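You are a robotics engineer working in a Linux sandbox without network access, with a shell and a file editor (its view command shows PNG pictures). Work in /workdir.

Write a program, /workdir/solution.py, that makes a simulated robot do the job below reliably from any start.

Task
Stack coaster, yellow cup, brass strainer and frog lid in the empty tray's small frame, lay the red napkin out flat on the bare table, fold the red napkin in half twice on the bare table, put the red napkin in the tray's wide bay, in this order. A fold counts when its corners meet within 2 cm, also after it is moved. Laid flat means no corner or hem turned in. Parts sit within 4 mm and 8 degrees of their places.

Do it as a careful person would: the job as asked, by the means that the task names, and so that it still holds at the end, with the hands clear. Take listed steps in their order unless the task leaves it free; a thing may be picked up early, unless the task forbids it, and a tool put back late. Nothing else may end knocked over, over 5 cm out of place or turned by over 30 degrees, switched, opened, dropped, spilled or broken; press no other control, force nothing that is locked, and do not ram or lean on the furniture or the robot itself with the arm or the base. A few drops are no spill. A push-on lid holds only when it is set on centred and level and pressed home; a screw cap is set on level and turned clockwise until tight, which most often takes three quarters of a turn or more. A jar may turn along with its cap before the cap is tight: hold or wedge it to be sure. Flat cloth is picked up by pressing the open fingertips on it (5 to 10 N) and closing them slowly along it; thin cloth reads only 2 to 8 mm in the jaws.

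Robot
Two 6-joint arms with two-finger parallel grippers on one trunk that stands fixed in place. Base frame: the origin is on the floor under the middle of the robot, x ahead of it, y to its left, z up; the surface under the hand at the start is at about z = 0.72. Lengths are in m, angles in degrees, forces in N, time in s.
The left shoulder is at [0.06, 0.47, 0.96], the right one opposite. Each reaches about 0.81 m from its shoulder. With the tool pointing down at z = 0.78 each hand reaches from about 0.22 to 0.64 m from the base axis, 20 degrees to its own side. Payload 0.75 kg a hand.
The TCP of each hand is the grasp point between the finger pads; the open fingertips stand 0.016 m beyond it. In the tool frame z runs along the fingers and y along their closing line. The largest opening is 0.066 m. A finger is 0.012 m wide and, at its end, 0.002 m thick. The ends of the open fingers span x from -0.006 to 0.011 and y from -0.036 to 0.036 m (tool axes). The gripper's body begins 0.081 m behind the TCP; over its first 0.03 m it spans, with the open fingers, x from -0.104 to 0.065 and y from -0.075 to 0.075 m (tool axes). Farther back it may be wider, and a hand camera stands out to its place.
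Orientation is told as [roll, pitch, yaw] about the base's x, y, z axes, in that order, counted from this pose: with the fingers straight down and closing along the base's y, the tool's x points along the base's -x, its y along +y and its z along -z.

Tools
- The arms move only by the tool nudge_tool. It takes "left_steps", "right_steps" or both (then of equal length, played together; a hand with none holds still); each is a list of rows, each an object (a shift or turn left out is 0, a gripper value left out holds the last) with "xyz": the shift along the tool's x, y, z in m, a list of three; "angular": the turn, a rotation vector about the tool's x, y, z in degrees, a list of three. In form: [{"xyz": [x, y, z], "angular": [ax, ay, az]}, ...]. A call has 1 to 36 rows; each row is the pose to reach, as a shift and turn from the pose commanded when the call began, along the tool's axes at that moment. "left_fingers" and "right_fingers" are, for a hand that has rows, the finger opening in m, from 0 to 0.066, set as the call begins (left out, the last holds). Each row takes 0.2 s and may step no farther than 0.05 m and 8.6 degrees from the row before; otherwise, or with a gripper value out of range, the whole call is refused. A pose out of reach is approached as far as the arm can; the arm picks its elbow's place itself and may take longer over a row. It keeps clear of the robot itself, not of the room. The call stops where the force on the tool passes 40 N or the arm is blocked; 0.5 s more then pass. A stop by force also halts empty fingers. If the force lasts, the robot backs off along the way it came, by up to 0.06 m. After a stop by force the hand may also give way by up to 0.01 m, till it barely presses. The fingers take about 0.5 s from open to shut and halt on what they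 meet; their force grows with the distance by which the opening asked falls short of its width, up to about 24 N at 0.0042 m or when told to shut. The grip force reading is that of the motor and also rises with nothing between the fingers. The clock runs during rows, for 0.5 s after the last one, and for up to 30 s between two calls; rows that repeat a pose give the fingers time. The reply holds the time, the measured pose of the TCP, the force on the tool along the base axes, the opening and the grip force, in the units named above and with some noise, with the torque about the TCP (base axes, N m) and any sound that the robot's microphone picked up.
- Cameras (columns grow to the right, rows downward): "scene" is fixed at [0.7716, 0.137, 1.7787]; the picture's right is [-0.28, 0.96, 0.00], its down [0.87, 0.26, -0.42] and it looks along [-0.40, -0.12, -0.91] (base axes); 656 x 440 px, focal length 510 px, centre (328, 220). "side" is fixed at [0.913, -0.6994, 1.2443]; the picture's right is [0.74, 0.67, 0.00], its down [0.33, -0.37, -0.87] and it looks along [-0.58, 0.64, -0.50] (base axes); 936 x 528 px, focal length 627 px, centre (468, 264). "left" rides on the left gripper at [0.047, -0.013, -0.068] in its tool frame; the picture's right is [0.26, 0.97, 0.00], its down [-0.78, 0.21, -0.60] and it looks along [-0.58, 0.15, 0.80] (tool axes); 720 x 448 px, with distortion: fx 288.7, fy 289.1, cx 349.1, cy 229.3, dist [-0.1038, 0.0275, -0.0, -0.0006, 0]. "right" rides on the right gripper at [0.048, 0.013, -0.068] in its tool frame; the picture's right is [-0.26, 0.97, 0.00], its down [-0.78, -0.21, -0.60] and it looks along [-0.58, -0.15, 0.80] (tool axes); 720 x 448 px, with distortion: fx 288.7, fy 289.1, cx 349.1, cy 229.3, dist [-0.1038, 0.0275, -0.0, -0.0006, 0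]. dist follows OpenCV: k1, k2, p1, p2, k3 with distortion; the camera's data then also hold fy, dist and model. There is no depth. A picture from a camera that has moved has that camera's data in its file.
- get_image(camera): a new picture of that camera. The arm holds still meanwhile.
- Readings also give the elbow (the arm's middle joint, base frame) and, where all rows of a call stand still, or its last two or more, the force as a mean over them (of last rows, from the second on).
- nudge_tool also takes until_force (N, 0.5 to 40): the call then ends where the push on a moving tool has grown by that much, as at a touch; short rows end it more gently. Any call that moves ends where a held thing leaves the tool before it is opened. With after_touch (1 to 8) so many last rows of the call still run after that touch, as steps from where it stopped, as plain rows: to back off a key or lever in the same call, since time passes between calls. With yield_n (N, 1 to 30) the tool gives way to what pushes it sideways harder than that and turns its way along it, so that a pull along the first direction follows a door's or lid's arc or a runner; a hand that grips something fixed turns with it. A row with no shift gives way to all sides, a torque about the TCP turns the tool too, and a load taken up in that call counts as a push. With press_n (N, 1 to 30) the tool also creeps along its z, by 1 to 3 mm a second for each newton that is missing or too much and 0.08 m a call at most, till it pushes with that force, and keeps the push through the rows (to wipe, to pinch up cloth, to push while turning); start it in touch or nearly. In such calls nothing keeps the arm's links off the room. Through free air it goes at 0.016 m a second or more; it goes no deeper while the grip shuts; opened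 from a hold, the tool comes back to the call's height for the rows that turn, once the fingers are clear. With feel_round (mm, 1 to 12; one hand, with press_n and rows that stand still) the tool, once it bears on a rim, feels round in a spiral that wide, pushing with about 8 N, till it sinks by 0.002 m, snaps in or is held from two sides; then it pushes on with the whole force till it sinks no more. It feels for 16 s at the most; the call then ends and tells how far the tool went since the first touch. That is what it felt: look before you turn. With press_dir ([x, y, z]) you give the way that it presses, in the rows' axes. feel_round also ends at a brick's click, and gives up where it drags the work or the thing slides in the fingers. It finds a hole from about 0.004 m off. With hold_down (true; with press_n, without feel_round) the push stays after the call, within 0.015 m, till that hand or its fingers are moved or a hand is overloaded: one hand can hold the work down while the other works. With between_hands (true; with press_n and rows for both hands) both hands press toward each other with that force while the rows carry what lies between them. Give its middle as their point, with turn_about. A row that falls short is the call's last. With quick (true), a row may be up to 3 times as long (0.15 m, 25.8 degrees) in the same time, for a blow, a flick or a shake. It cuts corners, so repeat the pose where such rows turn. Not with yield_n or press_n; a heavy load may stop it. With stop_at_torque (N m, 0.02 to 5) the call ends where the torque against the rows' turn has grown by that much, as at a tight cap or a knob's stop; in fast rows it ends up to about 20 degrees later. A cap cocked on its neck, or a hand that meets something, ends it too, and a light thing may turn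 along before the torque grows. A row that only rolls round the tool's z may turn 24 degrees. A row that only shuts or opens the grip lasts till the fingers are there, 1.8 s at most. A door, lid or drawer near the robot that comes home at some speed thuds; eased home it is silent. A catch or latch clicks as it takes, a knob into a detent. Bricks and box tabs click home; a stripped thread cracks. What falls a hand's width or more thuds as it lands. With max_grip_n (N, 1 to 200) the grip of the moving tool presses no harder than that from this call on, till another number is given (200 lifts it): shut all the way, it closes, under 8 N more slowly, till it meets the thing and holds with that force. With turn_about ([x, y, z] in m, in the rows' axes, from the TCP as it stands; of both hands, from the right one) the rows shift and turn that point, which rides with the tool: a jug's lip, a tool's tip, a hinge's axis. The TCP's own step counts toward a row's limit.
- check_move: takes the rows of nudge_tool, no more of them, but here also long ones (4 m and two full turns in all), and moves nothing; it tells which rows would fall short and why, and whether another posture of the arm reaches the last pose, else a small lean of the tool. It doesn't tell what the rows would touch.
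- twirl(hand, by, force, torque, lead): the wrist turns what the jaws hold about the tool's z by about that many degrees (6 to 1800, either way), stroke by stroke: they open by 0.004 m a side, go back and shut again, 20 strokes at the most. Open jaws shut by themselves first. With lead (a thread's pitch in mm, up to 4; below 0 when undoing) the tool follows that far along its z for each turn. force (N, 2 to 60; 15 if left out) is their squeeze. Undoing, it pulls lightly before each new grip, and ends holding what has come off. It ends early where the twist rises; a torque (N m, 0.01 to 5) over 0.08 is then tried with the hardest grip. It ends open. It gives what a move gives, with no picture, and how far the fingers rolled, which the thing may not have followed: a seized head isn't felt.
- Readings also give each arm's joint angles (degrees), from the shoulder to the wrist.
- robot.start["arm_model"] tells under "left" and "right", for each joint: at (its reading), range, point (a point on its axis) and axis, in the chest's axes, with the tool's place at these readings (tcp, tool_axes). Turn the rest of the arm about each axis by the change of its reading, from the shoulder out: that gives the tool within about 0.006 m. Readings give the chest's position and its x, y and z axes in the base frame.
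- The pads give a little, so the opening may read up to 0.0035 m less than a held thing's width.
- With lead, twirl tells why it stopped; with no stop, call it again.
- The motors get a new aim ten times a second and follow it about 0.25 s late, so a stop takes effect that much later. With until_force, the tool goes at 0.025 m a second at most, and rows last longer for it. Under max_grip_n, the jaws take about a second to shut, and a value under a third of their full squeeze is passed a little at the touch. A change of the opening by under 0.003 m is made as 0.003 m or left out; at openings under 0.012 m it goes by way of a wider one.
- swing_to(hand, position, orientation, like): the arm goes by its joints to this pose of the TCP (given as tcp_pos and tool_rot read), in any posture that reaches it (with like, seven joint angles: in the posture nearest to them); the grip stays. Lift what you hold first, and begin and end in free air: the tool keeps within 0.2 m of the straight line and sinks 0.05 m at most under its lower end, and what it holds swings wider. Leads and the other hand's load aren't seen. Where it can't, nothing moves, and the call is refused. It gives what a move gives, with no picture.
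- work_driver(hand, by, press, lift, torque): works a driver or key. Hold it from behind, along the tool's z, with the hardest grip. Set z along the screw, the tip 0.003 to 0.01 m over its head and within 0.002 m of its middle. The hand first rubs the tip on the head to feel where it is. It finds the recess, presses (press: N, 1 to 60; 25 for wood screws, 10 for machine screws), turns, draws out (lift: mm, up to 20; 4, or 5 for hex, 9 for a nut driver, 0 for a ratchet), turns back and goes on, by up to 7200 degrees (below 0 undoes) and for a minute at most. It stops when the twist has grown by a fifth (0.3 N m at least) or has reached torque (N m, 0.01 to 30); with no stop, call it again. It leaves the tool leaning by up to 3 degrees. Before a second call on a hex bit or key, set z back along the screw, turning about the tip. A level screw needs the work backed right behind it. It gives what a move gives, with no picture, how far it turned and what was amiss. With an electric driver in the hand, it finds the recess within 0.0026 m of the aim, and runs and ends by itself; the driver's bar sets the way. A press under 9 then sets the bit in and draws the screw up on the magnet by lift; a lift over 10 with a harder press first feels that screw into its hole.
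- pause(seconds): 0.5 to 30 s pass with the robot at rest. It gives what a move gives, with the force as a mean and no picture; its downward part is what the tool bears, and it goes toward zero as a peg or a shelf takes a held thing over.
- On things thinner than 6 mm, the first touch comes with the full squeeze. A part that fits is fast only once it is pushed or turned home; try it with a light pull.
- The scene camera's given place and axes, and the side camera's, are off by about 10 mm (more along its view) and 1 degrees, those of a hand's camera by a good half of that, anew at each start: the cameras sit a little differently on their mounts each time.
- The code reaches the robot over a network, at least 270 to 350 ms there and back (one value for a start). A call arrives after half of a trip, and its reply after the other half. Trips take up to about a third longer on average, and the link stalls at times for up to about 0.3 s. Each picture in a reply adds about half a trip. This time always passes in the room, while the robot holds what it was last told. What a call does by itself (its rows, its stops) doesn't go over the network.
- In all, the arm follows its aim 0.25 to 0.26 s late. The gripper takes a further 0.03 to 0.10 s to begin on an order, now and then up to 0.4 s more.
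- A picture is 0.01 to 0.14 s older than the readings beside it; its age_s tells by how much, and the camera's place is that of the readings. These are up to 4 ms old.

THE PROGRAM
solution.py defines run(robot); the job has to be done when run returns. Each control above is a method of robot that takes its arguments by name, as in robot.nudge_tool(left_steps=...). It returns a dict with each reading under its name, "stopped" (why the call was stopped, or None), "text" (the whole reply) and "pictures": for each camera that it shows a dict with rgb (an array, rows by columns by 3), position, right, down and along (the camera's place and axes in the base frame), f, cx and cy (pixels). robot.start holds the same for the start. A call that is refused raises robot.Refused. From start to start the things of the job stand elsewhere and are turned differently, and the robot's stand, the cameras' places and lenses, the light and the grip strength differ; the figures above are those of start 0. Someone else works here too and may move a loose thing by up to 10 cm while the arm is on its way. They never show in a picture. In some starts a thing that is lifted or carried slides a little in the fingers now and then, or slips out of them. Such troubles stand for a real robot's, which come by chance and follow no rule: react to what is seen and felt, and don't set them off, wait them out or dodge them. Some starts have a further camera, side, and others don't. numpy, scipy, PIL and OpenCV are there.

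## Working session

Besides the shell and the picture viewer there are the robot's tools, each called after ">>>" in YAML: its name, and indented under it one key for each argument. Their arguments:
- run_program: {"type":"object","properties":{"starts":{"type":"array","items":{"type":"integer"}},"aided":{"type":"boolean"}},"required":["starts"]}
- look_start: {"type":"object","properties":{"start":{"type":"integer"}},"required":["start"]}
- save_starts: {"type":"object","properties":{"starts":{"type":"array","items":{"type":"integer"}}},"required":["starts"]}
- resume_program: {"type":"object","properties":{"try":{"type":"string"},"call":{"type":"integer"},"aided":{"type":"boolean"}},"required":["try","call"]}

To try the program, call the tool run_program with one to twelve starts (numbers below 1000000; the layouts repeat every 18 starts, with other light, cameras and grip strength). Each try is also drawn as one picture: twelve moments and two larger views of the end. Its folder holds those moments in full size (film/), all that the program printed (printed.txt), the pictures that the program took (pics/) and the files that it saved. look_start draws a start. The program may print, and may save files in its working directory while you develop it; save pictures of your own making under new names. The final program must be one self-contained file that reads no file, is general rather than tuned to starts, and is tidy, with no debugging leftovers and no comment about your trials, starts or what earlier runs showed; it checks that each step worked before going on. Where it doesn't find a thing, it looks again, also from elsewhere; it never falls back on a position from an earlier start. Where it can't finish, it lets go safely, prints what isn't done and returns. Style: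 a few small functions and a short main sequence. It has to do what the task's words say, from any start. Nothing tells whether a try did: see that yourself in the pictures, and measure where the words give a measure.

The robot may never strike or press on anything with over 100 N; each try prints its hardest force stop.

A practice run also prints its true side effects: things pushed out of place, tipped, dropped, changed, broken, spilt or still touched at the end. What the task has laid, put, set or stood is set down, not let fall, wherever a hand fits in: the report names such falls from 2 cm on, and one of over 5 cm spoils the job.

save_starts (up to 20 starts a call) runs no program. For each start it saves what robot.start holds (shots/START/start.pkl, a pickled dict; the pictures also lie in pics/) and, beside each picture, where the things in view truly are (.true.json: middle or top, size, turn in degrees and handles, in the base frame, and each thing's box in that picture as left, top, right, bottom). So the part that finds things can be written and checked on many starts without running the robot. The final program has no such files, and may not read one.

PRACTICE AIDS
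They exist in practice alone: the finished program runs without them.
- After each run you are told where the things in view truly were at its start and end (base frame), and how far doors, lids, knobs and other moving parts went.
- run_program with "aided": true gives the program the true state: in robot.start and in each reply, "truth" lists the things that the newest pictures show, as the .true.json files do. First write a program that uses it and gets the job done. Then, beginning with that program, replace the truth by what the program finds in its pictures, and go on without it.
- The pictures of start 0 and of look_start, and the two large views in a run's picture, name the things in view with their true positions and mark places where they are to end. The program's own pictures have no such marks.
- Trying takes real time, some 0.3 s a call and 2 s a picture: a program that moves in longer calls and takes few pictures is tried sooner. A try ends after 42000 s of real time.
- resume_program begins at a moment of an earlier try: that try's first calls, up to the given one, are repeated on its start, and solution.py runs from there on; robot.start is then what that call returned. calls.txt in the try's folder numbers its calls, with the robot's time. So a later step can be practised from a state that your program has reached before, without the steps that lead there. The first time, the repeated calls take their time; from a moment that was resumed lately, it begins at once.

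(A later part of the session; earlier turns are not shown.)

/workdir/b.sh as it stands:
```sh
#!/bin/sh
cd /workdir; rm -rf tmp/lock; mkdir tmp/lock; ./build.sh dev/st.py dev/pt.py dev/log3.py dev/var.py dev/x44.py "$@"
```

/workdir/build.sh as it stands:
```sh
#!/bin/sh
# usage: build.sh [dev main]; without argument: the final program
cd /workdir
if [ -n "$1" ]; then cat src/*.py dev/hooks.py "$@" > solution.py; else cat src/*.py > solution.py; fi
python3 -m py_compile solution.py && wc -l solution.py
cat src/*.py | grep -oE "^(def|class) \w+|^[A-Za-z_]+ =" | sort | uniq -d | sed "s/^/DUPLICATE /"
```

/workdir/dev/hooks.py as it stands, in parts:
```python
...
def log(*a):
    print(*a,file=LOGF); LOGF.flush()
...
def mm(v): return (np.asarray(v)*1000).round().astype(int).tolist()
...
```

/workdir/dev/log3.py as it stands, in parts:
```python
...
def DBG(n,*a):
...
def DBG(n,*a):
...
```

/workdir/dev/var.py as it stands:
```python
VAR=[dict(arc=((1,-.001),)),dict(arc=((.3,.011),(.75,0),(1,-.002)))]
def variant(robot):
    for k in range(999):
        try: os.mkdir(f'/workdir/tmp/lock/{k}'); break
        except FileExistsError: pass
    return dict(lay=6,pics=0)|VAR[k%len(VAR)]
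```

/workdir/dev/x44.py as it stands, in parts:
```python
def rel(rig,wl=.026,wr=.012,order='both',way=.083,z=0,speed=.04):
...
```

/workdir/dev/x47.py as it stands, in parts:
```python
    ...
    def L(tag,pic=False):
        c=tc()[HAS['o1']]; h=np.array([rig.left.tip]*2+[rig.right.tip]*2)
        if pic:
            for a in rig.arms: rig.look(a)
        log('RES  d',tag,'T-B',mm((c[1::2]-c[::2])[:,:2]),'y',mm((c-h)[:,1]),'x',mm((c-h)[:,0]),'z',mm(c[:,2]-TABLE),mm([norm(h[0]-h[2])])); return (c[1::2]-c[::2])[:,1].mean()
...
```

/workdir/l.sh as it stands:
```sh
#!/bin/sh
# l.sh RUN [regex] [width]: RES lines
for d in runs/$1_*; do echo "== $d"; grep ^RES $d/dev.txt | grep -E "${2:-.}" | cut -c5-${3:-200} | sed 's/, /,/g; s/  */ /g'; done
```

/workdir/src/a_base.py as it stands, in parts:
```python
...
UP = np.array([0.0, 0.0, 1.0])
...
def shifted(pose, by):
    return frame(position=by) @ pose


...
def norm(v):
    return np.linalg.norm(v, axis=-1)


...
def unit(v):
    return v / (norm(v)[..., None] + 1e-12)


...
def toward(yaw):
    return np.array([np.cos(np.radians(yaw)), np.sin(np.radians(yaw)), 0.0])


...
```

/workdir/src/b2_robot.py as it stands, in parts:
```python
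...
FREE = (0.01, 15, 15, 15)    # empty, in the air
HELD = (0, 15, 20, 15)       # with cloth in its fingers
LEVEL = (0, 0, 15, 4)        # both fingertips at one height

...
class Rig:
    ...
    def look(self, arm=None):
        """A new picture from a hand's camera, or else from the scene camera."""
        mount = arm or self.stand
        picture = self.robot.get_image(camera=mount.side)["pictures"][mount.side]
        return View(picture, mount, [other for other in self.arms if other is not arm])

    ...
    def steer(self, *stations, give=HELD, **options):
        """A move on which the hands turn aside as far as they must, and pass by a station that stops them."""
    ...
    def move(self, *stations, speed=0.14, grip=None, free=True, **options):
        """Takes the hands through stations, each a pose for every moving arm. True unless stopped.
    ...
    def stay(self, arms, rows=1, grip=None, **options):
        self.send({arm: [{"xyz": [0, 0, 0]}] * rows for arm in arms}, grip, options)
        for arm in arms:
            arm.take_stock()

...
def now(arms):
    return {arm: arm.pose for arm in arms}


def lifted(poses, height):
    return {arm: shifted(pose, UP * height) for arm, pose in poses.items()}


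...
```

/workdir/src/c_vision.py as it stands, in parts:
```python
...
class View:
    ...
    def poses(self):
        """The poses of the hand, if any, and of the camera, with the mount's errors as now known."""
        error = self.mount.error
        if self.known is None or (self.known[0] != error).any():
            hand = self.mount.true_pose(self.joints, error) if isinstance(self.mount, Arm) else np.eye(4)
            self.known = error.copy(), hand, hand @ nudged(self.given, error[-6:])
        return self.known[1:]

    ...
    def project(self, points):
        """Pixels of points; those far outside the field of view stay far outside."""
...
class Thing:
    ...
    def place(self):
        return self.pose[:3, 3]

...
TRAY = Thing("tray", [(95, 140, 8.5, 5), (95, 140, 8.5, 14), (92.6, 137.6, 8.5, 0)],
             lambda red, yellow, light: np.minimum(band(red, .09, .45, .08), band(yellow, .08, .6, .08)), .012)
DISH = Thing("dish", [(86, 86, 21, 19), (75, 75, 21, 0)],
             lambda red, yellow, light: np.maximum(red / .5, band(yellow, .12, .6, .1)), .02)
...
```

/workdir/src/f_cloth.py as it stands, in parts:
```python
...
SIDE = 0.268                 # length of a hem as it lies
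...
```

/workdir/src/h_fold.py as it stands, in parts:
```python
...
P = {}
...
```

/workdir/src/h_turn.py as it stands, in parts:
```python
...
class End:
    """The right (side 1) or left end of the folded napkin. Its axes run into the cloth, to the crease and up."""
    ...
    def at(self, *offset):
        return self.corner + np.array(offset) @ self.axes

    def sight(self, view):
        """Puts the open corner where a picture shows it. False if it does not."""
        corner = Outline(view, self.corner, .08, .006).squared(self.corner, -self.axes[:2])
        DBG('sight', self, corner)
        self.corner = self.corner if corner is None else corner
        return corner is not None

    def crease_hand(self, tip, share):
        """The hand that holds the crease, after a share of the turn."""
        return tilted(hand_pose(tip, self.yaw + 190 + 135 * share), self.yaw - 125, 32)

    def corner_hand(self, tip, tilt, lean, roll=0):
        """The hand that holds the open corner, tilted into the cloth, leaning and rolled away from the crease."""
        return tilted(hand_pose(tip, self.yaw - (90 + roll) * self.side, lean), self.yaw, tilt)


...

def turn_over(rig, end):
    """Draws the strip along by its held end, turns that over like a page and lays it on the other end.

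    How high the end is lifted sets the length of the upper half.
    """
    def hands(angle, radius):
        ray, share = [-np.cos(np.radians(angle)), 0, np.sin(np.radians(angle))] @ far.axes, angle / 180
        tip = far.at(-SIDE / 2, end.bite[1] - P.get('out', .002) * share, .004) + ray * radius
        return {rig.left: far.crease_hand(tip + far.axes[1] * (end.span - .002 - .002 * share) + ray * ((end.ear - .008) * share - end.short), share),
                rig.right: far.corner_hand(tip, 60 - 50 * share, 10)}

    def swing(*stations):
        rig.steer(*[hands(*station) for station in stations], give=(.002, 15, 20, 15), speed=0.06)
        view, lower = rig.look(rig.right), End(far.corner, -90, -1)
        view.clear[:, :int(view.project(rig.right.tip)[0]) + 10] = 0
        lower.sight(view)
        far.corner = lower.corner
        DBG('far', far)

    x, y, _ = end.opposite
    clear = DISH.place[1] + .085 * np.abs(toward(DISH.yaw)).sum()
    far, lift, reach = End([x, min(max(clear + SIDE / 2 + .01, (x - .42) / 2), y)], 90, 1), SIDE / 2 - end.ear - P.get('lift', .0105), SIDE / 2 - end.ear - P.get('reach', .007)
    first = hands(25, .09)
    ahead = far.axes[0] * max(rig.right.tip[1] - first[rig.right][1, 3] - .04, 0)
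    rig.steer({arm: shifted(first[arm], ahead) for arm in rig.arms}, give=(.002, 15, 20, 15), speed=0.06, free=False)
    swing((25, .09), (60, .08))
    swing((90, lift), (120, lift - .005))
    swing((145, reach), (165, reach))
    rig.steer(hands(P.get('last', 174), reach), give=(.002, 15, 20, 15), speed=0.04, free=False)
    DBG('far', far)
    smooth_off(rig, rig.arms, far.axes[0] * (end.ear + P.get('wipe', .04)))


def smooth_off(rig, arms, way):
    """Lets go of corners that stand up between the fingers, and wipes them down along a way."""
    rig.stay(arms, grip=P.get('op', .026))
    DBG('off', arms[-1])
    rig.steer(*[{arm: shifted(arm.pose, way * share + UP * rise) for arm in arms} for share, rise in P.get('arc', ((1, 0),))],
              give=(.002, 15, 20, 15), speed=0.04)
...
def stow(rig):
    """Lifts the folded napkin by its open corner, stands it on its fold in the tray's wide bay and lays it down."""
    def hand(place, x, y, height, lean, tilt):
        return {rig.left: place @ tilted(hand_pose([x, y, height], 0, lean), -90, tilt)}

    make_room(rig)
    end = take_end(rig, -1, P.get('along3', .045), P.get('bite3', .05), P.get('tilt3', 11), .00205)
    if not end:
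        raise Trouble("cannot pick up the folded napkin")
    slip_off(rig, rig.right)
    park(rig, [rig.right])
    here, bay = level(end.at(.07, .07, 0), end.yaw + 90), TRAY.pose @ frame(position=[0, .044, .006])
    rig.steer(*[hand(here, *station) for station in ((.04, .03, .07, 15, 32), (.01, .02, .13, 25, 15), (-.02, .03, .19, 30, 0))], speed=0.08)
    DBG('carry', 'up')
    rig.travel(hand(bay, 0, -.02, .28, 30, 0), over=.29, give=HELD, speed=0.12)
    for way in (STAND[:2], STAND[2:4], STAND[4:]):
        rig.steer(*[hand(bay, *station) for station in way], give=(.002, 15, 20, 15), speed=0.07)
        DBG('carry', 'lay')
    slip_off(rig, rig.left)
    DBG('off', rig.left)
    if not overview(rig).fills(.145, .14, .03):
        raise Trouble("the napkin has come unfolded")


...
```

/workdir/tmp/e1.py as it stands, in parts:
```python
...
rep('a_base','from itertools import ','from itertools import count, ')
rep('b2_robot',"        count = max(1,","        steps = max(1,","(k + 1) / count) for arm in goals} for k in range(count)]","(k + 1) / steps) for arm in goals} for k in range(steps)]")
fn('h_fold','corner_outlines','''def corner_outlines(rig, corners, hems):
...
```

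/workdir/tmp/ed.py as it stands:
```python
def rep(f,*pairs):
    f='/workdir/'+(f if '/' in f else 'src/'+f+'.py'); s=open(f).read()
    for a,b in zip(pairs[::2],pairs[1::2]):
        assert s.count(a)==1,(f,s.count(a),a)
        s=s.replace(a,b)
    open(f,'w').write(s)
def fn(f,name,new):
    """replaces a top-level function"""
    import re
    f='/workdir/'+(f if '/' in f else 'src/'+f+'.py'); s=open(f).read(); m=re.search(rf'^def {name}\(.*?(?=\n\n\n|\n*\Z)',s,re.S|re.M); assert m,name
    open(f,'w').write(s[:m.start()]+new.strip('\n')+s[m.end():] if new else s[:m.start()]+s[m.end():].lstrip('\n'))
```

```bash
cd /workdir; ./l.sh 228 'off' 200; ls runs/228_start316/pics; cat > tmp/row.py <<'E'
import sys,glob,cv2,numpy as np
rows=[]
for r in sys.argv[1].split():
    fs=sorted(glob.glob(f'/workdir/runs/{r}_*/pics/*_{sys.argv[2]}.png'))[-4:]
    ims=[cv2.imread(f)[0:400,120:600] for f in fs]
    while len(ims)<4: ims.append(0*ims[0])
    rows.append(np.hstack(ims))
im=np.vstack(rows); cv2.imwrite('/workdir/tmp/v.png',cv2.resize(im,None,fx=.75,fy=.75,interpolation=cv2.INTER_AREA))
E
python3 tmp/row.py 228 right
```

```text
== runs/228_start316
 off [427,37] [[-2,-3,3],[2,3,9],[-50,10,29],[-28,-71,5]] tip [13,-66,16]
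 off [427,37] [[-2,-3,3],[2,3,9],[-50,19,15],[-31,-20,39]] tip [14,-41,11]
 off [427,37] [[-2,-3,3],[2,3,9],[-48,22,1],[-44,22,7]] tip [13,19,12]
 off [427,37] [[-2,-3,3],[2,3,9],[-48,22,1],[-44,22,7]] tip [13,17,74]
370_side.json
370_side.png
374_side.json
374_side.png
375_right.json
375_right.png
377_side.json
377_side.png
378_right.json
378_right.png
380_side.json
380_side.png
381_right.json
381_right.png
383_side.json
383_side.png
384_right.json
384_right.png
```

View /workdir/tmp/v.png

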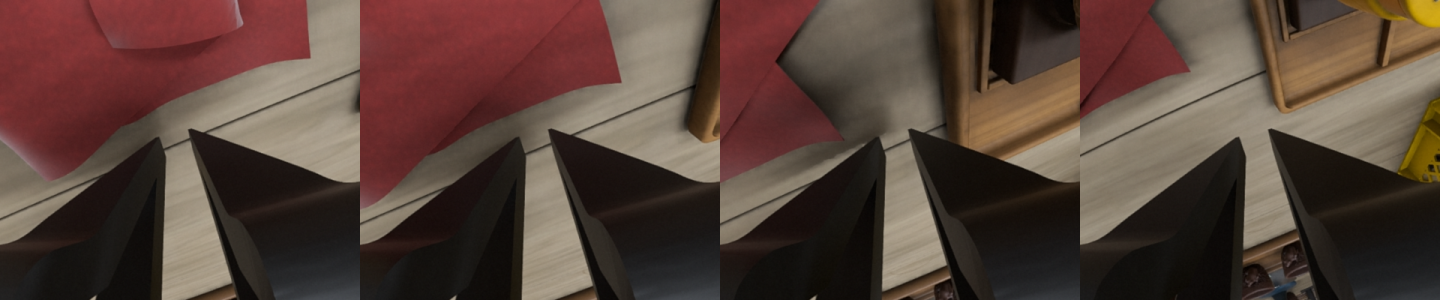

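```bash
cd /workdir; sed -n 742,769p runs/227_start316/dev.txt | cut -c1-230; for s in 309 311 319 320 321 323 307 312 318 315; do ./l.sh 227 'far|off' 260 | sed -n "/start$s/,/==/p" | grep -B1 -m1 " off" | sed 's/.*tips/tips/; s/.*tip \[/tip [/' | tr '\n' ' '; echo $s; done
```

```text
#317 pic {'camera': 'right'}
RES  sight ([-35, 2], [[8, 9, 4], [3, 2, 9]])
#318 pic {'camera': 'side'}
RES  far [438, 45] c [[-8, 9, 4], [-3, 2, 9], [-220, 7, 99], [-235, 11, 92]] tips [[-201, 107, 66], [-205, 30, 70]] ['hd-36 t38>-38', 'hd1 t44>77'] [0.0018, 0.002]
   ease 0.0 ['hd5 t32>-35', 'hd0 t28>69']
#319 t=607.4 rt=1047 14 {} l:[0.3277, -0.0217, 0.8112][-22.5, -17.1, 22.6] F[9.7, -11.4, -2.9] w0.0018 r:[0.3975, -0.0576, 0.8021][24.3, -10.4, 0.8] F[-12.4, -7.0, 2.2] w0.002  
   miss l [8.7 3.9 3.3]
   miss r [-7.1  2.  -1.8]
#320 pic {'camera': 'right'}
RES  sight ([6, 2], [[4, 7, 4], [-1, 0, 9]])
#321 pic {'camera': 'side'}
RES  far [437, 39] c [[-4, 7, 4], [1, 0, 9], [-97, 4, 99], [-107, 7, 102]] tips [[-82, 110, 81], [-88, 29, 68]] ['hd6 t32>-34', 'hd1 t28>69'] [0.0018, 0.002]
   ease 0.0 ['hd42 t32>-35', 'hd0 t17>54']
#322 t=611.3 rt=1064 8 {} l:[0.3276, 0.0275, 0.7664][-29.3, -3.2, 54.3] F[6.8, -2.3, 1.8] w0.0018 r:[0.3987, -0.0135, 0.7617][12.3, -10.8, 2.5] F[-15.6, -9.0, 2.5] w0.002  
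   miss l [4.  0.2 4.1]
   miss r [-7.1  6.6 -0.6]
#323 pic {'camera': 'right'}
RES  sight False
#324 pic {'camera': 'side'}
RES  far [437, 39] c [[-4, 7, 4], [1, 0, 10], [-48, 7, 60], [-58, 9, 64]] tips [[-34, 115, 35], [-46, 30, 25]] ['hd42 t32>-35', 'hd1 t17>56'] [0.0018, 0.002]
   ease 0.7 ['hd49 t31>-36', 'hd0 t15>49']
#325 t=613.9 rt=1078 3 {} l:[0.3282, 0.0329, 0.7494][-28.3, 0.1, 59.9] F[8.8, -1.0, 3.0] w0.0018 r:[0.4028, -0.0136, 0.7506][9.9, -10.9, 2.6] F[-16.3, -8.6, 4.3] w0.002  
   miss l [3.8 1.2 2. ]
   miss r [-3.3  3.5  0.9]
#326 pic {'camera': 'side'}
RES  far [437, 39] c [[-7, 6, 4], [-2, 0, 10], [-49, 6, 49], [-58, 10, 55]] tips [[-29, 115, 17], [-47, 26, 14]] ['hd50 t31>-36', 'hd0 t15>50'] [0.0018, 0.002]
#327 t=615.8 rt=1087 1 {'left_fingers': 0.026, 'right_fingers': 0.026} l:[0.3032, 0.0212, 0.7461][-27.8, 0.5, 56.9] F[0.3, -1.9, 2.3] w0.0257 r:[0.4328, -0.0337, 0.753][9.6, -12.0, -0.1] F[-6.4, -8.5, 2.7] w0.0259  ['left_mean for
#328 pic {'camera': 'side'}
tips [[-18,107,20],[-45,27,13]] ['hd50 t32>-31','hd1 t15>50'] [0.0026,0.0019] tip [1,-73,15] 309
tips [[-17,120,18],[-50,22,13]] ['hd50 t32>-33','hd0 t15>48'] [0.002,0.0017] tip [-16,-50,14] 311
tips [[-14,117,14],[-49,24,12]] ['hd48 t31>-28','hd1 t18>45'] [0.0021,0.0018] tip [-10,-60,11] 319
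tips [[-20,124,17],[-49,24,14]] ['hd50 t30>-31','hd0 t15>48'] [0.0018,0.0018] tip [-25,-40,13] 320
tips [[-17,118,17],[-49,24,12]] ['hd50 t32>-33','hd0 t15>49'] [0.0019,0.0019] tip [-8,-61,13] 321
tips [[-16,117,16],[-47,19,17]] ['hd49 t32>-32','hd0 t16>50'] [0.0018,0.0018] tip [-13,-49,14] 323
tips [[-17,111,16],[-49,22,12]] ['hd49 t32>-31','hd0 t15>51'] [0.002,0.002] tip [-2,-53,14] 307
tips [[-18,115,19],[-51,21,14]] ['hd49 t32>-34','hd0 t15>50'] [0.0019,0.0019] tip [-7,-57,14] 312
tips [[-19,106,21],[-42,26,12]] ['hd43 t34>-22','hd4 t31>52'] [0.0022,0.0019] tip [11,-82,12] 318
tips [[-43,109,16],[-46,25,12]] ['hd50 t32>-34','hd0 t15>49'] [0.0017,0.0019] tip [-14,-57,14] 315
```

```bash
cd /workdir; cat > tmp/st12.py <<'E'
import sys,glob,re,numpy as np
from numpy.linalg import norm
for d in sorted(glob.glob('/workdir/runs/*_start*')):
    n=int(d.split('/')[-1][:3])
    if n<int(sys.argv[1]): continue
    try: L=open(d+'/dev.txt').read().split('\n')
    except: continue
    fi=[i for i,l in enumerate(L) if l.startswith('RES  far')]
    if len(fi)<4: continue
    def tips(l): return np.array(eval(re.search(r'tips (\[\[.*?\]\])',l).group(1)))
    def lr(l):
        m=re.findall(r'[lr]:(\[.*?\])(\[.*?\]) F(\[.*?\])',l); return np.array([eval(x[0]) for x in m])*1000,np.array([eval(x[2]) for x in m])
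    tk=[l for l in L[:fi[0]] if l.startswith('RES  taken')][-1]
    ti=max(i for i,l in enumerate(L[:fi[0]]) if l.startswith('RES  taken'))
    mv=[i for i,l in enumerate(L) if re.match(r'#\d+ t=',l)]
    t0=max(i for i in mv if i<ti); t1=min(i for i in mv if i>ti)
    op=min((i for i in mv if i>fi[3] and "right_fingers" in L[i]),default=None)
    if not op: continue
    b=max(i for i in mv if i<op)
    j=lr(L[op])[0]-lr(L[b])[0]
    f2=[l for l in L if l.startswith('RES F2')]
    c=np.array(eval(re.search(r'(\[\[.*\]\])',f2[0]).group(1))) if f2 else np.zeros((4,3))
    print(n,d.split('start')[-1],tk[tk.rindex('['):].replace(' ',''),'sep',[int(norm(np.diff(tips(L[i]),axis=0))) for i in fi[:5]],'jumpL',j[0,:2].round().astype(int),'R',j[1,:2].round().astype(int),'T-B',(c[2:].mean(0)-c[:2].mean(0))[:2].round().astype(int))
E
python3 tmp/st12.py 224
```

```text
224 276 [37,25,94,35] sep [74, 77, 79, 80] jumpL [-26 -13] R [ 37 -27] T-B [  6 -64]
224 278 [47,22,105,43] sep [95, 103, 106, 105] jumpL [-2 -1] R [ 5 -2] T-B [-6 12]
224 281 [36,24,102,35] sep [92, 97, 101, 100] jumpL [-1 -1] R [ 14 -10] T-B [-2  6]
224 282 [43,22,101,43] sep [94, 97, 102, 103] jumpL [-2  1] R [2 0] T-B [-8 -4]
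224 283 [31,22,97,35] sep [85, 89, 93, 94] jumpL [-8 -5] R [ 17 -12] T-B [5 2]
224 284 [37,20,93,35] sep [85, 87, 90, 92] jumpL [0 0] R [-1  1] T-B [  5 -32]
224 285 [40,22,103,43] sep [93, 95, 99, 99] jumpL [1 2] R [ 16 -11] T-B [-2  2]
224 286 [40,23,99,43] sep [82, 82, 91, 92] jumpL [-20  -9] R [ 28 -21] T-B [-4  2]
224 287 [31,21,96,35] sep [85, 91, 94, 94] jumpL [3 1] R [ 4 -2] T-B [11 -3]
224 288 [41,25,102,43] sep [89, 100, 101, 101] jumpL [-7 -2] R [ 8 -7] T-B [-6 10]
225 248 [40,23,98,43] sep [86, 88, 93, 97] jumpL [0 0] R [-2  1] T-B [ 4 -8]
225 261 [40,21,108,43] sep [90, 89, 90, 90] jumpL [-39 -19] R [ 29 -18] T-B [  4 -54]
225 279 [42,21,95,43] sep [78, 80, 86, 87] jumpL [11  6] R [ 18 -11] T-B [ 16 -12]
225 280 [42,21,105,43] sep [87, 86, 100, 100] jumpL [-19  -8] R [ 18 -11] T-B [-26  -1]
225 287 [43,23,100,43] sep [92, 99, 101, 102] jumpL [1 0] R [ 2 -1] T-B [-2 -1]
225 289 [45,25,98,43] sep [84, 94, 99, 99] jumpL [-7 -2] R [11 -7] T-B [ 8 -9]
225 290 [42,23,95,43] sep [81, 86, 88, 90] jumpL [-8 -2] R [-6  5] T-B [ 46 -14]
225 291 [41,22,95,43] sep [81, 79, 81, 94] jumpL [8 3] R [ 31 -26] T-B [10 -4]
225 292 [40,24,100,43] sep [87, 86, 92, 93] jumpL [-15  -8] R [ 24 -17] T-B [-4  6]
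225 293 [45,25,100,43] sep [89, 96, 101, 99] jumpL [-5 -1] R [ 8 -5] T-B [  0 -12]
225 294 [42,22,95,43] sep [77, 87, 96, 96] jumpL [-9 -3] R [ 14 -12] T-B [10  6]
225 296 [41,23,99,43] sep [88, 92, 99, 100] jumpL [-5 -3] R [ 6 -5] T-B [10 10]
226 289 [42,25,100,43] sep [89, 100, 105, 103] jumpL [-1  0] R [ 3 -1] T-B [2 5]
226 290 [40,25,95,43] sep [78, 85, 90, 89] jumpL [-16  -7] R [ 24 -23] T-B [4 4]
226 292 [41,24,100,43] sep [92, 98, 101, 98] jumpL [-1  0] R [ 4 -3] T-B [2 4]
226 296 [39,21,107,43] sep [92, 96, 101, 102] jumpL [-10  -7] R [ 21 -18] T-B [ -2 -10]
226 299 [41,24,99,43] sep [86, 98, 101, 99, 98] jumpL [ 0 -1] R [ 7 -5] T-B [ 7 26]
226 302 [40,22,95,43] sep [81, 89, 92, 95] jumpL [1 2] R [-5  4] T-B [-5 12]
226 303 [42,23,95,43] sep [62, 76, 78, 80] jumpL [-32 -13] R [ 51 -41] T-B [-8  0]
226 304 [41,25,95,43] sep [81, 89, 92, 92] jumpL [-12  -4] R [ 14 -11] T-B [-13  14]
226 306 [42,24,98,43] sep [84, 95, 97, 98] jumpL [-8 -4] R [11 -7] T-B [-2 18]
227 307 [40,22,95,43] sep [80, 93, 95, 94] jumpL [-5 -2] R [11 -8] T-B [10  2]
227 309 [43,24,95,43] sep [75, 78, 84, 84] jumpL [17  6] R [ 37 -29] T-B [  2 -81]
227 311 [42,25,101,43] sep [90, 100, 104, 103] jumpL [-4  1] R [ 3 -1] T-B [-2 14]
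227 312 [43,23,96,43] sep [86, 95, 99, 99] jumpL [-2  2] R [ 3 -1] T-B [10  0]
227 315 [44,23,96,43] sep [82, 80, 81, 84] jumpL [11  6] R [ 23 -15] T-B [-24 -72]
227 316 [40,25,100,43] sep [77, 82, 86, 90] jumpL [-25 -12] R [ 30 -20] T-B [-22 -83]
227 318 [43,20,95,43] sep [72, 79, 83, 83] jumpL [8 5] R [ 39 -34] T-B [ 0 -8]
227 319 [42,24,99,43] sep [91, 94, 98, 99] jumpL [-6 -4] R [10 -8] T-B [0 8]
227 320 [41,25,104,43] sep [90, 100, 104, 104] jumpL [0 0] R [-2  1] T-B [2 7]
227 321 [42,24,102,43] sep [91, 93, 97, 99] jumpL [5 2] R [ 17 -13] T-B [-6 12]
227 323 [42,23,102,43] sep [95, 101, 103, 102] jumpL [-3 -1] R [ 2 -2] T-B [2 6]
```

```bash
cd /workdir; cat > tmp/st13.py <<'E'
import sys,glob,re,numpy as np
from numpy.linalg import norm
for d in sorted(glob.glob('/workdir/runs/*_start*')):
    n=int(d.split('/')[-1][:3])
    if n<int(sys.argv[1]): continue
    try: L=open(d+'/dev.txt').read().split('\n')
    except: continue
    def lr(l):
        m=re.findall(r'[lr]:(\[.*?\])(\[.*?\]) F(\[.*?\]) w([\d.]+)',l); return np.array([eval(x[0]) for x in m])*1000,np.array([eval(x[2]) for x in m]),[int(float(x[3])*1e4) for x in m]
    mv=[i for i,l in enumerate(L) if re.match(r'#\d+ t=',l)]
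    dn=[i for i,l in enumerate(L) if l.startswith('RES  down')]
    if not dn: continue
    op=min(i for i in mv if i>dn[0]); bs=[i for i in mv if i<op][-5:]
    j=lr(L[op])[0]-lr(L[bs[-1]])[0]
    f1=[l for l in L if l.startswith('RES F1')]
    try: print(n,d.split('start')[-1],'sep',[int(norm(np.diff(lr(L[i])[0],axis=0))) for i in bs[1:]],'w',lr(L[bs[1]])[2],lr(L[bs[-1]])[2],'jumpL',j[0,:2].round().astype(int),'R',j[1,:2].round().astype(int),f1[0][7:45].replace(', ',','))
    except Exception as e: print(e)
E
python3 tmp/st13.py 225
```

```text
225 248 sep [244, 244, 247, 251] w [17, 17] [17, 15] jumpL [-1  0] R [-2  0] True T-B left [8,8,2] right [7,13,
225 261 sep [255, 254, 257, 257] w [17, 17] [17, 17] jumpL [2 5] R [-3  3] True T-B left [11,35,14] right [13,
225 279 sep [245, 247, 250, 250] w [16, 16] [16, 16] jumpL [4 7] R [-4  3] True T-B left [10,6,7] right [10,10
225 280 sep [238, 240, 245, 259] w [17, 20] [17, 20] jumpL [13 23] R [  4 -17] True T-B left [-12,-7,7] right [-21,
225 287 sep [240, 242, 241, 241] w [18, 18] [18, 18] jumpL [-1 -1] R [ 4 -6] True T-B left [7,12,2] right [3,7,
225 289 sep [252, 252, 252, 265] w [18, 18] [18, 18] jumpL [4 9] R [ 4 -7] True T-B left [4,20,2] right [2,20,
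225 290 sep [231, 231, 233, 234] w [26, 17] [26, 17] jumpL [ 7 15] R [ 13 -18] True T-B left [107,-7,5] right [1,-
225 291 sep [252, 252, 252, 251] w [17, 20] [17, 20] jumpL [-3 -3] R [ 4 -7] True T-B left [7,12,4] right [7,13,
225 292 sep [222, 222, 224, 231] w [16, 16] [16, 16] jumpL [10 18] R [ 10 -18] True T-B left [2,44,12] right [12,2
225 293 sep [234, 235, 235, 235] w [18, 16] [18, 13] jumpL [3 7] R [-5  4] True T-B left [3,2,3] right [-14,20
225 294 sep [225, 225, 220, 220] w [17, 17] [17, 17] jumpL [-7 -6] R [  7 -15] True T-B left [15,7,2] right [-1,22
225 296 sep [244, 244, 244, 251] w [18, 18] [18, 18] jumpL [2 5] R [ 4 -7] True T-B left [8,7,8] right [6,11,
226 289 sep [257, 256, 257, 267] w [18, 18] [18, 18] jumpL [1 5] R [ 3 -4] True T-B left [7,8,5] right [6,11,
226 290 sep [233, 233, 236, 236] w [17, 17] [17, 17] jumpL [ 8 16] R [ 13 -19] True T-B left [14,14,2] right [13,1
226 292 sep [237, 236, 239, 242] w [22, 19] [22, 19] jumpL [3 8] R [  4 -10] True T-B left [9,6,5] right [7,15,
226 296 sep [251, 250, 250, 258] w [18, 18] [18, 18] jumpL [ 5 13] R [  7 -12] True T-B left [13,34,7] right [8,12
226 299 sep [250, 249, 250, 254] w [16, 16] [16, 16] jumpL [1 9] R [  8 -10] True T-B left [5,13,8] right [6,16,
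226 302 sep [236, 238, 242, 248] w [19, 15] [19, 19] jumpL [-4 -5] R [ 11 -13] True T-B left [4,14,4] right [7,11,
226 303 sep [245, 246, 245, 245] w [11, 18] [11, 18] jumpL [ 3 11] R [  8 -12] True T-B left [-5,36,1] right [23,3
226 304 sep [236, 236, 236, 234] w [16, 16] [16, 16] jumpL [-1 -1] R [ 3 -9] True T-B left [-14,20,5] right [4,2
226 306 sep [251, 249, 251, 263] w [15, 15] [15, 15] jumpL [2 7] R [ 4 -6] True T-B left [8,9,2] right [5,9,-
227 307 sep [254, 253, 254, 266] w [20, 17] [20, 17] jumpL [2 8] R [ 2 -6] True T-B left [9,9,6] right [9,15,
227 309 sep [252, 252, 251, 251] w [11, 18] [11, 18] jumpL [-1 -2] R [ 1 -5] True T-B left [9,13,4] right [2,12,
227 311 sep [235, 235, 235, 235] w [17, 20] [17, 20] jumpL [1 7] R [-4  3] True T-B left [6,9,4] right [7,10,
227 312 sep [229, 230, 229, 223] w [22, 19] [19, 19] jumpL [-3 -2] R [ 3 -7] True T-B left [29,-1,2] right [1,1,
227 315 sep [244, 246, 251, 250] w [17, 17] [17, 17] jumpL [11 19] R [-5  7] True T-B left [21,9,0] right [9,15,
227 316 sep [259, 264, 272, 273] w [20, 18] [20, 18] jumpL [2 6] R [-2 -5] True T-B left [8,5,5] right [4,11,
227 318 sep [262, 261, 265, 270] w [19, 19] [15, 19] jumpL [0 6] R [ 5 -6] True T-B left [8,9,0] right [6,11,
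227 319 sep [240, 243, 241, 233] w [14, 18] [14, 18] jumpL [2 7] R [-2  0] True T-B left [8,9,4] right [5,12,
227 320 sep [237, 239, 241, 246] w [18, 18] [18, 18] jumpL [-4 -5] R [  6 -12] True T-B left [5,13,4] right [9,10,
227 321 sep [250, 251, 249, 247] w [16, 19] [16, 19] jumpL [0 4] R [-1  1] True T-B left [4,13,2] right [8,10,
227 323 sep [234, 237, 236, 237] w [16, 16] [16, 16] jumpL [ 1 11] R [  6 -11] True T-B left [6,13,5] right [5,10,
```

```bash
cd /workdir
python3 - <<'E'
s=open('dev/x44.py').read()
s='''def slk(rig):
    goal=now(rig.arms); u=unit(rig.left.tip-rig.right.tip)
    for k in range(20):
        d=norm(rig.left.tip-rig.right.tip)
        goal[rig.left]=shifted(goal[rig.left],goal[rig.right][:3,3]+u*(d-.005)-goal[rig.left][:3,3])
        rig.move(goal); e=norm(rig.left.tip-rig.right.tip); log('RES slk',round(e*1000,1),round((e-d)*1000,1),mm(rig.right.tip-goal[rig.right][:3,3]))
        if e<d-.003: break
'''+s
open('dev/x44.py','w').write(s)
E
cat > dev/q.txt <<'E'
dict(force='631.3',x="slk(rig),rel(rig,wr=.026)")
E
./b.sh
```

```text
2274 solution.py
```

>>> resume_program:
  try: "227_start316"
  call: 326
  aided: true

```text
start 316: the program ran to its end; ended at 645 s after 28 calls; force stops 0; side effects: none; picture: runs/229_start316/film.png
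truly, at the start (base frame, m): wooden coaster middle [0.609, 0.16, 0.728], turned -112.0 degrees; yellow guest cup middle [0.548, 0.054, 0.745], turned -56.0 degrees; brass strainer middle [0.45, -0.07, 0.736], turned -137.0 degrees; frog lid middle [0.358, -0.062, 0.737], turned 112.0 degrees; red napkin middle [0.439, -0.402, 0.738], its own corners [[0.39, -0.308, 0.749], [0.342, -0.437, 0.748], [0.489, -0.497, 0.725], [0.532, -0.353, 0.73]], 31% lying open; bare table top [0.493, -0.06, 0.72], turned -90.0 degrees; tray's wide bay top [0.385, 0.264, 0.726], turned -90.0 degrees; bamboo dish middle [0.441, -0.403, 0.731], turned -108.0 degrees; guest tray middle [0.385, 0.22, 0.728], turned -90.0 degrees; box lid middle [0.62, -0.63, 0.806], turned -85.0 degrees; spare wooden slat middle [0.691, 0.285, 0.886], turned -90.0 degrees
truly, at the end (base frame, m): wooden coaster middle [0.386, 0.139, 0.734], turned -95.0 degrees; yellow guest cup middle [0.387, 0.139, 0.765], turned -98.0 degrees; brass strainer middle [0.386, 0.139, 0.784], turned -176.0 degrees; frog lid middle [0.386, 0.139, 0.811], turned 79.0 degrees; red napkin middle [0.368, -0.032, 0.726], its own corners [[0.439, 0.027, 0.722], [0.432, 0.022, 0.721], [0.441, 0.03, 0.726], [0.437, 0.031, 0.722]], 27% lying open; bare table top [0.493, -0.06, 0.72], turned -90.0 degrees; tray's wide bay top [0.399, 0.276, 0.726], turned -95.0 degrees; guest tray middle [0.395, 0.232, 0.728], turned -95.0 degrees; spare wooden slat middle [0.692, 0.285, 0.886], turned -90.0 degrees; white-rimmed tasting cup middle [0.795, 0.053, 0.754], turned -160.0 degrees; white tea cup middle [0.702, 0.358, 0.872], turned 145.0 degrees; pitted tasting cup middle [0.827, -0.042, 0.756], turned 175.0 degrees; moss-glazed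 tasting cup middle [0.799, -0.131, 0.754], turned 150.0 degrees; wooden tea tray middle [0.815, -0.085, 0.73], turned -91.0 degrees
```

```bash
cd /workdir; ./l.sh 229 'off|slk' 200; python3 tmp/row.py 229 right
```

```text
== runs/229_start316
Q dict(force='631.3',x="slk(rig),rel(rig,wr=.026)")
P {'force': '631.3','x': 'slk(rig),rel(rig,wr=.026)'}
slk 90.4 -0.6 [0,0,0]
slk 90.0 -0.4 [1,0,0]
slk 90.0 -0.0 [2,-1,0]
slk 89.5 -0.5 [4,-3,1]
slk 89.7 0.1 [4,-2,1]
slk 89.6 -0.1 [3,-2,0]
slk 88.4 -1.2 [2,-2,-1]
slk 88.3 -0.1 [3,0,1]
slk 87.7 -0.6 [1,0,0]
slk 85.9 -1.7 [1,-2,0]
slk 85.7 -0.3 [4,1,2]
slk 84.2 -1.5 [2,-2,-1]
slk 81.7 -2.4 [1,-1,1]
slk 79.2 -2.6 [1,-1,-4]
slk 75.0 -4.2 [0,-3,-5]
 off [440,29] [[-4,-2,4],[4,2,10],[-5,-46,37],[-4,-62,33]] tip [-29,-40,9]
 off [440,28] [[-3,-2,4],[3,2,11],[-1,2,21],[3,-1,29]] tip [-29,-14,13]
 off [431,18] [[-4,-3,1],[4,2,2],[2,6,2],[6,5,6]] tip [-20,55,13]
 off [431,18] [[-4,-3,1],[4,2,2],[2,6,2],[6,5,6]] tip [-20,53,75]
```

View /workdir/tmp/v.png

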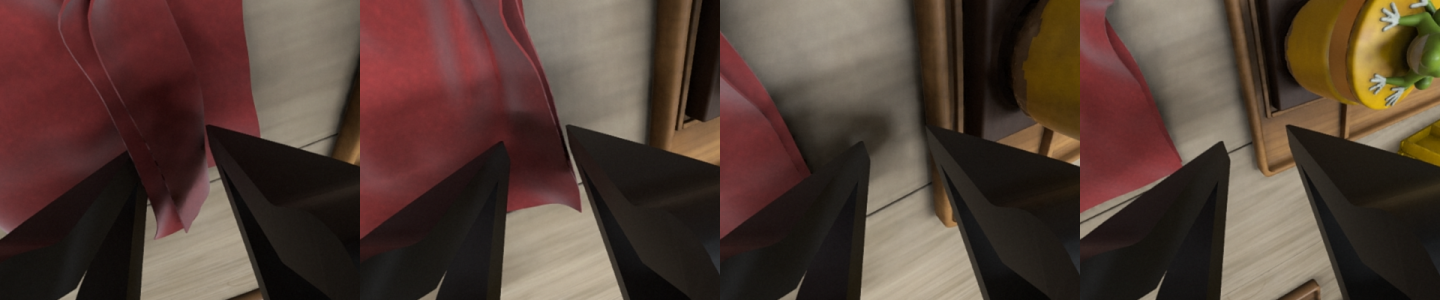

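```bash
cd /workdir/tmp; python3 - <<'E'
from ed import *
fn('h_turn','turn_over','''def turn_over(rig, end):
    """Draws the strip along by its held end, turns that over like a page and lays it on the other end.

    How high the end is lifted sets the length of the upper half.
    """
    def hands(angle, radius):
        ray, share = [-np.cos(np.radians(angle)), 0, np.sin(np.radians(angle))] @ far.axes, angle / 180
        tip = far.at(-SIDE / 2, end.bite[1] - P.get('out', .002) * share, .004) + ray * radius
        return {rig.left: far.crease_hand(tip + far.axes[1] * (end.span - .007 + .003 * share) + ray * ((end.ear - .008) * share - end.short), share),
                rig.right: far.corner_hand(tip, 60 - 50 * share, 10)}

    def swing(*stations):
        rig.steer(*(way := [hands(*station) for station in stations]), give=TAUT, speed=0.06)
        end.span += apart(now(rig.arms)) - apart(way[-1])

    x, y, _ = end.opposite
    clear = DISH.place[1] + .085 * np.abs(toward(DISH.yaw)).sum()
    far, lift, reach = End([x, min(max(clear + SIDE / 2 + .01, (x - .42) / 2), y)], 90, 1), SIDE / 2 - end.ear - P.get('lift', .0105), SIDE / 2 - end.ear - P.get('reach', .007)
    first = hands(25, .09)
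    ahead = far.axes[0] * max(rig.right.tip[1] - first[rig.right][1, 3] - .04, 0)
    rig.steer({arm: shifted(first[arm], ahead) for arm in rig.arms}, give=TAUT, speed=0.06, free=False)
    for stations in (((25, .09), (60, .08)), ((90, lift), (120, lift - .005)), ((145, reach), (165, reach))):
        swing(*stations)
        view, lower = rig.look(rig.right), End(far.corner, -90, -1)
        view.clear[:, :int(view.project(rig.right.tip)[0]) + 10] = 0
        lower.sight(view)
        far.corner = lower.corner
        DBG('far', far)
    for _ in range(8):
        taut = apart(now(rig.arms))
        end.span -= .005
        swing((165, reach))
        if apart(now(rig.arms)) < taut - .0022:
            break
    rig.steer(hands(P.get('last', 174), reach), give=TAUT, speed=0.04, free=False)
    DBG('far', far)
    smooth_off(rig, min(far.corner[1] + P.get('wipe', .033), TRAY.place[1] - .163))
''')
fn('h_turn','smooth_off','''def smooth_off(rig, y):
    """Lets go of the hem that stands up between the fingers, and wipes it down to the left as far as y."""
    rig.stay(rig.arms, grip=P.get('op', .026))
    DBG('off', rig.right)
    rig.steer({arm: shifted(arm.pose, [0, y - arm.tip[1], P.get('rise', 0)]) for arm in rig.arms}, give=TAUT, speed=0.04)
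    DBG('off', rig.right)
    rig.steer(lifted(now(rig.arms), .07), give=FREE)
''')
rep('h_turn','def turn_over(','''def apart(poses):
    left, right = poses.values()
    return norm((left - right)[:3, 3])


def turn_over(''')
rep('h_turn','give=(.002, 15, 20, 15), speed=0.07','give=TAUT, speed=0.07')
rep('b2_robot','LEVEL = (0, 0','TAUT = (0.002, 15, 20, 15)   # the same, where its place matters less\nLEVEL = (0, 0')
E
cd ..; grep -n "def turn_over" -A12 dev/*.py | head; cat dev/log3.py | sed -n 1,50p | cut -c1-220; cat tmp/dry4.py | head -40
```

```text
def h_draw(r,rig,heap,site): c=tc(); log('RES heap',mm(c-site),tn())
wrapfn('draw_out',h_draw)
def rectof(o):
    (_,wh,a)=cv2.minAreaRect(o.rim[:,:2].astype(np.float32)); c=o.corners(); return mm(sorted(wh)),round(wrap(a,90)),round(o.area/wh[0]/wh[1],2),mm(norm(c-np.roll(c,1,0)))
_lo=look_over
def look_over(rig): HAS['view']=_lo(rig); return HAS['view']
def h_over(r,rig,h=None):
    HAS['ol']=r; log('RES  overview',round(r.area,4),*rectof(r),tn())
wrapfn('overview',h_over)
def h_close(r,rig,a,tip,inward):
    c=tc(False); log('RES  close',a.side[0],r and (nearest(c,r[0]),mm(r[0]-c[nearest(c,r[0])]),round(inward),round(r[1]),round(r[2])))
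wrapfn('close_up',h_close)
def h_sweep(r,rig,a,g):
    c=tc(); log('RES  sweep',r,a.side[0],a.width,show(g),mm(a.tip-g[:3,3]),[mm((p-a.tip)@a.pose[:3,:3]) for p in c if norm(p-a.tip)<.05])
wrapfn('sweep',h_sweep)
def h_str(r,rig,k): c=tc(); log('RES  straight',r and (mm(r[0]-k[0])[:2],round(k[1]),round(r[1]),round(r[2])),mm([norm(c[1]-c[2])]),rig.right.width)
wrapfn('straighten',h_str)
def h_spread(r,rig,site,half): c=tc(); log('RES  spread',*sides(c),mm(c[:,2]-TABLE),tn(),half,[a.width for a in rig.arms])
wrapfn('spread',h_spread)
def sv(t,**X):
    save(HAS['rig'],t,o1=HAS.get('o1'),**X)
    if P.get('stop')==t: raise Trouble('stop')
def h_lay(r,rig):
    r=HAS['ol'].corners(); c=tc(False); o=[nearest(c,p) for p in r]; HAS['o1']=[o[k] for k in (0,3,1,2)]; c=c[o]
    log('RES laid',o,mm(norm(c-np.roll(c,1,0))),mm(norm(c-np.roll(c,2,0))[:2]),mm(c[:,2]-TABLE),tn()); shot()
TOPS=[]
def top(view,mid,h=.003,r=.16):
    x,y=np.meshgrid(np.arange(r,-r,-r/150),np.arange(r,-r,-r/150),indexing='ij'); pts=np.dstack([x+mid[0],y+mid[1],0*x+TABLE+h])
    im=sample(view.rgb,view.project(pts)).copy(); TOPS.append(im); cv2.imwrite(f'top{len(TOPS):02d}.png',im[...,::-1])
def shot(): top(HAS['view'],HAS['ol'].middle)
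def mtilt(a): return round(float(np.degrees(np.arcsin(a.pose[2,1]))),1)
def DBG(n,*a):
    rig=HAS['rig']
    if n=='before':
        goals,w=a; ax=unit(list(goals.values())[0][:3,1]*[1,1,0]); HAS['ax']=ax=ax*np.sign(ax[0]+ax[1]); c=HAS['c0']=tc(); L,R_=rig.arms; HAS['tl']={x:[mtilt(x)] for x in rig.arms}
        HAS['own']=own=(L,L,R_,R_); log('RES  before',mm([(c[i]-goals.get(x,x.pose)[:3,3])@ax for i,x in zip(HAS['o1'],own)]))
    if n=='stage':
        for x in rig.arms: HAS['tl'][x].append(mtilt(x))
        log('RES   st',[mm((x.tip-g[:3,3])@g[:3,:2]) for x,g in a[0].items()])
    if n=='land': log('RES   land',a[0].side[0],mm((a[0].tip-a[1][:3,3])@a[1][:3,:3]),mtilt(a[0]))
    if n=='eased': log('RES  eased',[mm((x.tip-p[:3,3])@level([0,0,0],heading(p[:3,1])-90)[:3,:3]) for x,p in a[0].items()],[x.width for x in a[0]]); pics(rig,*a[0])
    if n=='trial': log('RES  trial',[x.width for x in rig.arms])
    if n=='grips': log('RES  grips',mm(tc(False)[:,2]-TABLE),a[0],mm([a[1],norm(a[2][0]-a[2][1])]))
    if n=='down': HAS['end']=a[0]; c=tc()[HAS['o1']]; log('RES  down',a[0][:2].round(3),mm((c[1::2]-c[::2])[:,:2]),mm([norm(rig.left.tip-rig.right.tip)]),[show(x.pose) for x in rig.arms],[x.width for x in rig.arms])
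def h_f1(r,rig):
    c=tc(); o=HAS['o1']; log('RES F1',r,'T-B left',mm(c[o[1]]-c[o[0]]),'right',mm(c[o[3]]-c[o[2]])); shot()
def h_pl(r,rig,goals,*_):
    c=tc(); ax=HAS['ax']; o=HAS['o1']; log('RES  tilts',*HAS['tl'].values())
    log('RES pinch',[round(a.width*1000,1) for a in rig.arms],'hand',mm([(a.tip-g[:3,3])@ax for a,g in goals.items()]),'moved',mm((c-HAS['c0'])[o]@ax),'now',mm([(c[i]-x.tip)@ax for i,x in zip(o,HAS['own'])]))
wrapfn('pinch_line',h_pl)
import sys,os; sys.path.insert(0,'tmp')
import lib
from dry import *
def show(P):
    z=P[:3,2]; return f'hd{heading(P[:3,1])-90:.0f} t{np.degrees(np.arccos(min(1,-z[2]))):.0f}>{heading(z):.0f}'
C={}
class FO:
    def __init__(s,*a): pass
    def tip_near(s,p,w,**k): return Corner(at_height(p,0),8,90) if w>.05 else Corner(p,0,90)
lib.Outline=FO; OUT=[]
def dbg(n,*a):
    if n in('pulled','pressed','release'): OUT.append(n[:4]+' '+C['r'].stat()+' '+show((a[0] if n!='pulled' else C['r'].right).pose))
lib.DBG=dbg
for n in map(int,sys.argv[1:] or range(18)):
    r=C['r']=Dry(n); OUT.clear()
    for p in PARTS: p.put(seat(p)); mark(r.room,p)
    try:
        park(r); r.reset(); s=lay_site(r.room); OUT.append(str(s[:2].round(3)))
        OUT.append(str(lay_by(r,[Corner(s+[.015,.015,0],20,90),Corner(s+[.155,-.085,0],108,90)],s)))
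    except Trouble as e: OUT.append(str(e)+r.stat())
    print(n,' | '.join(OUT))
```

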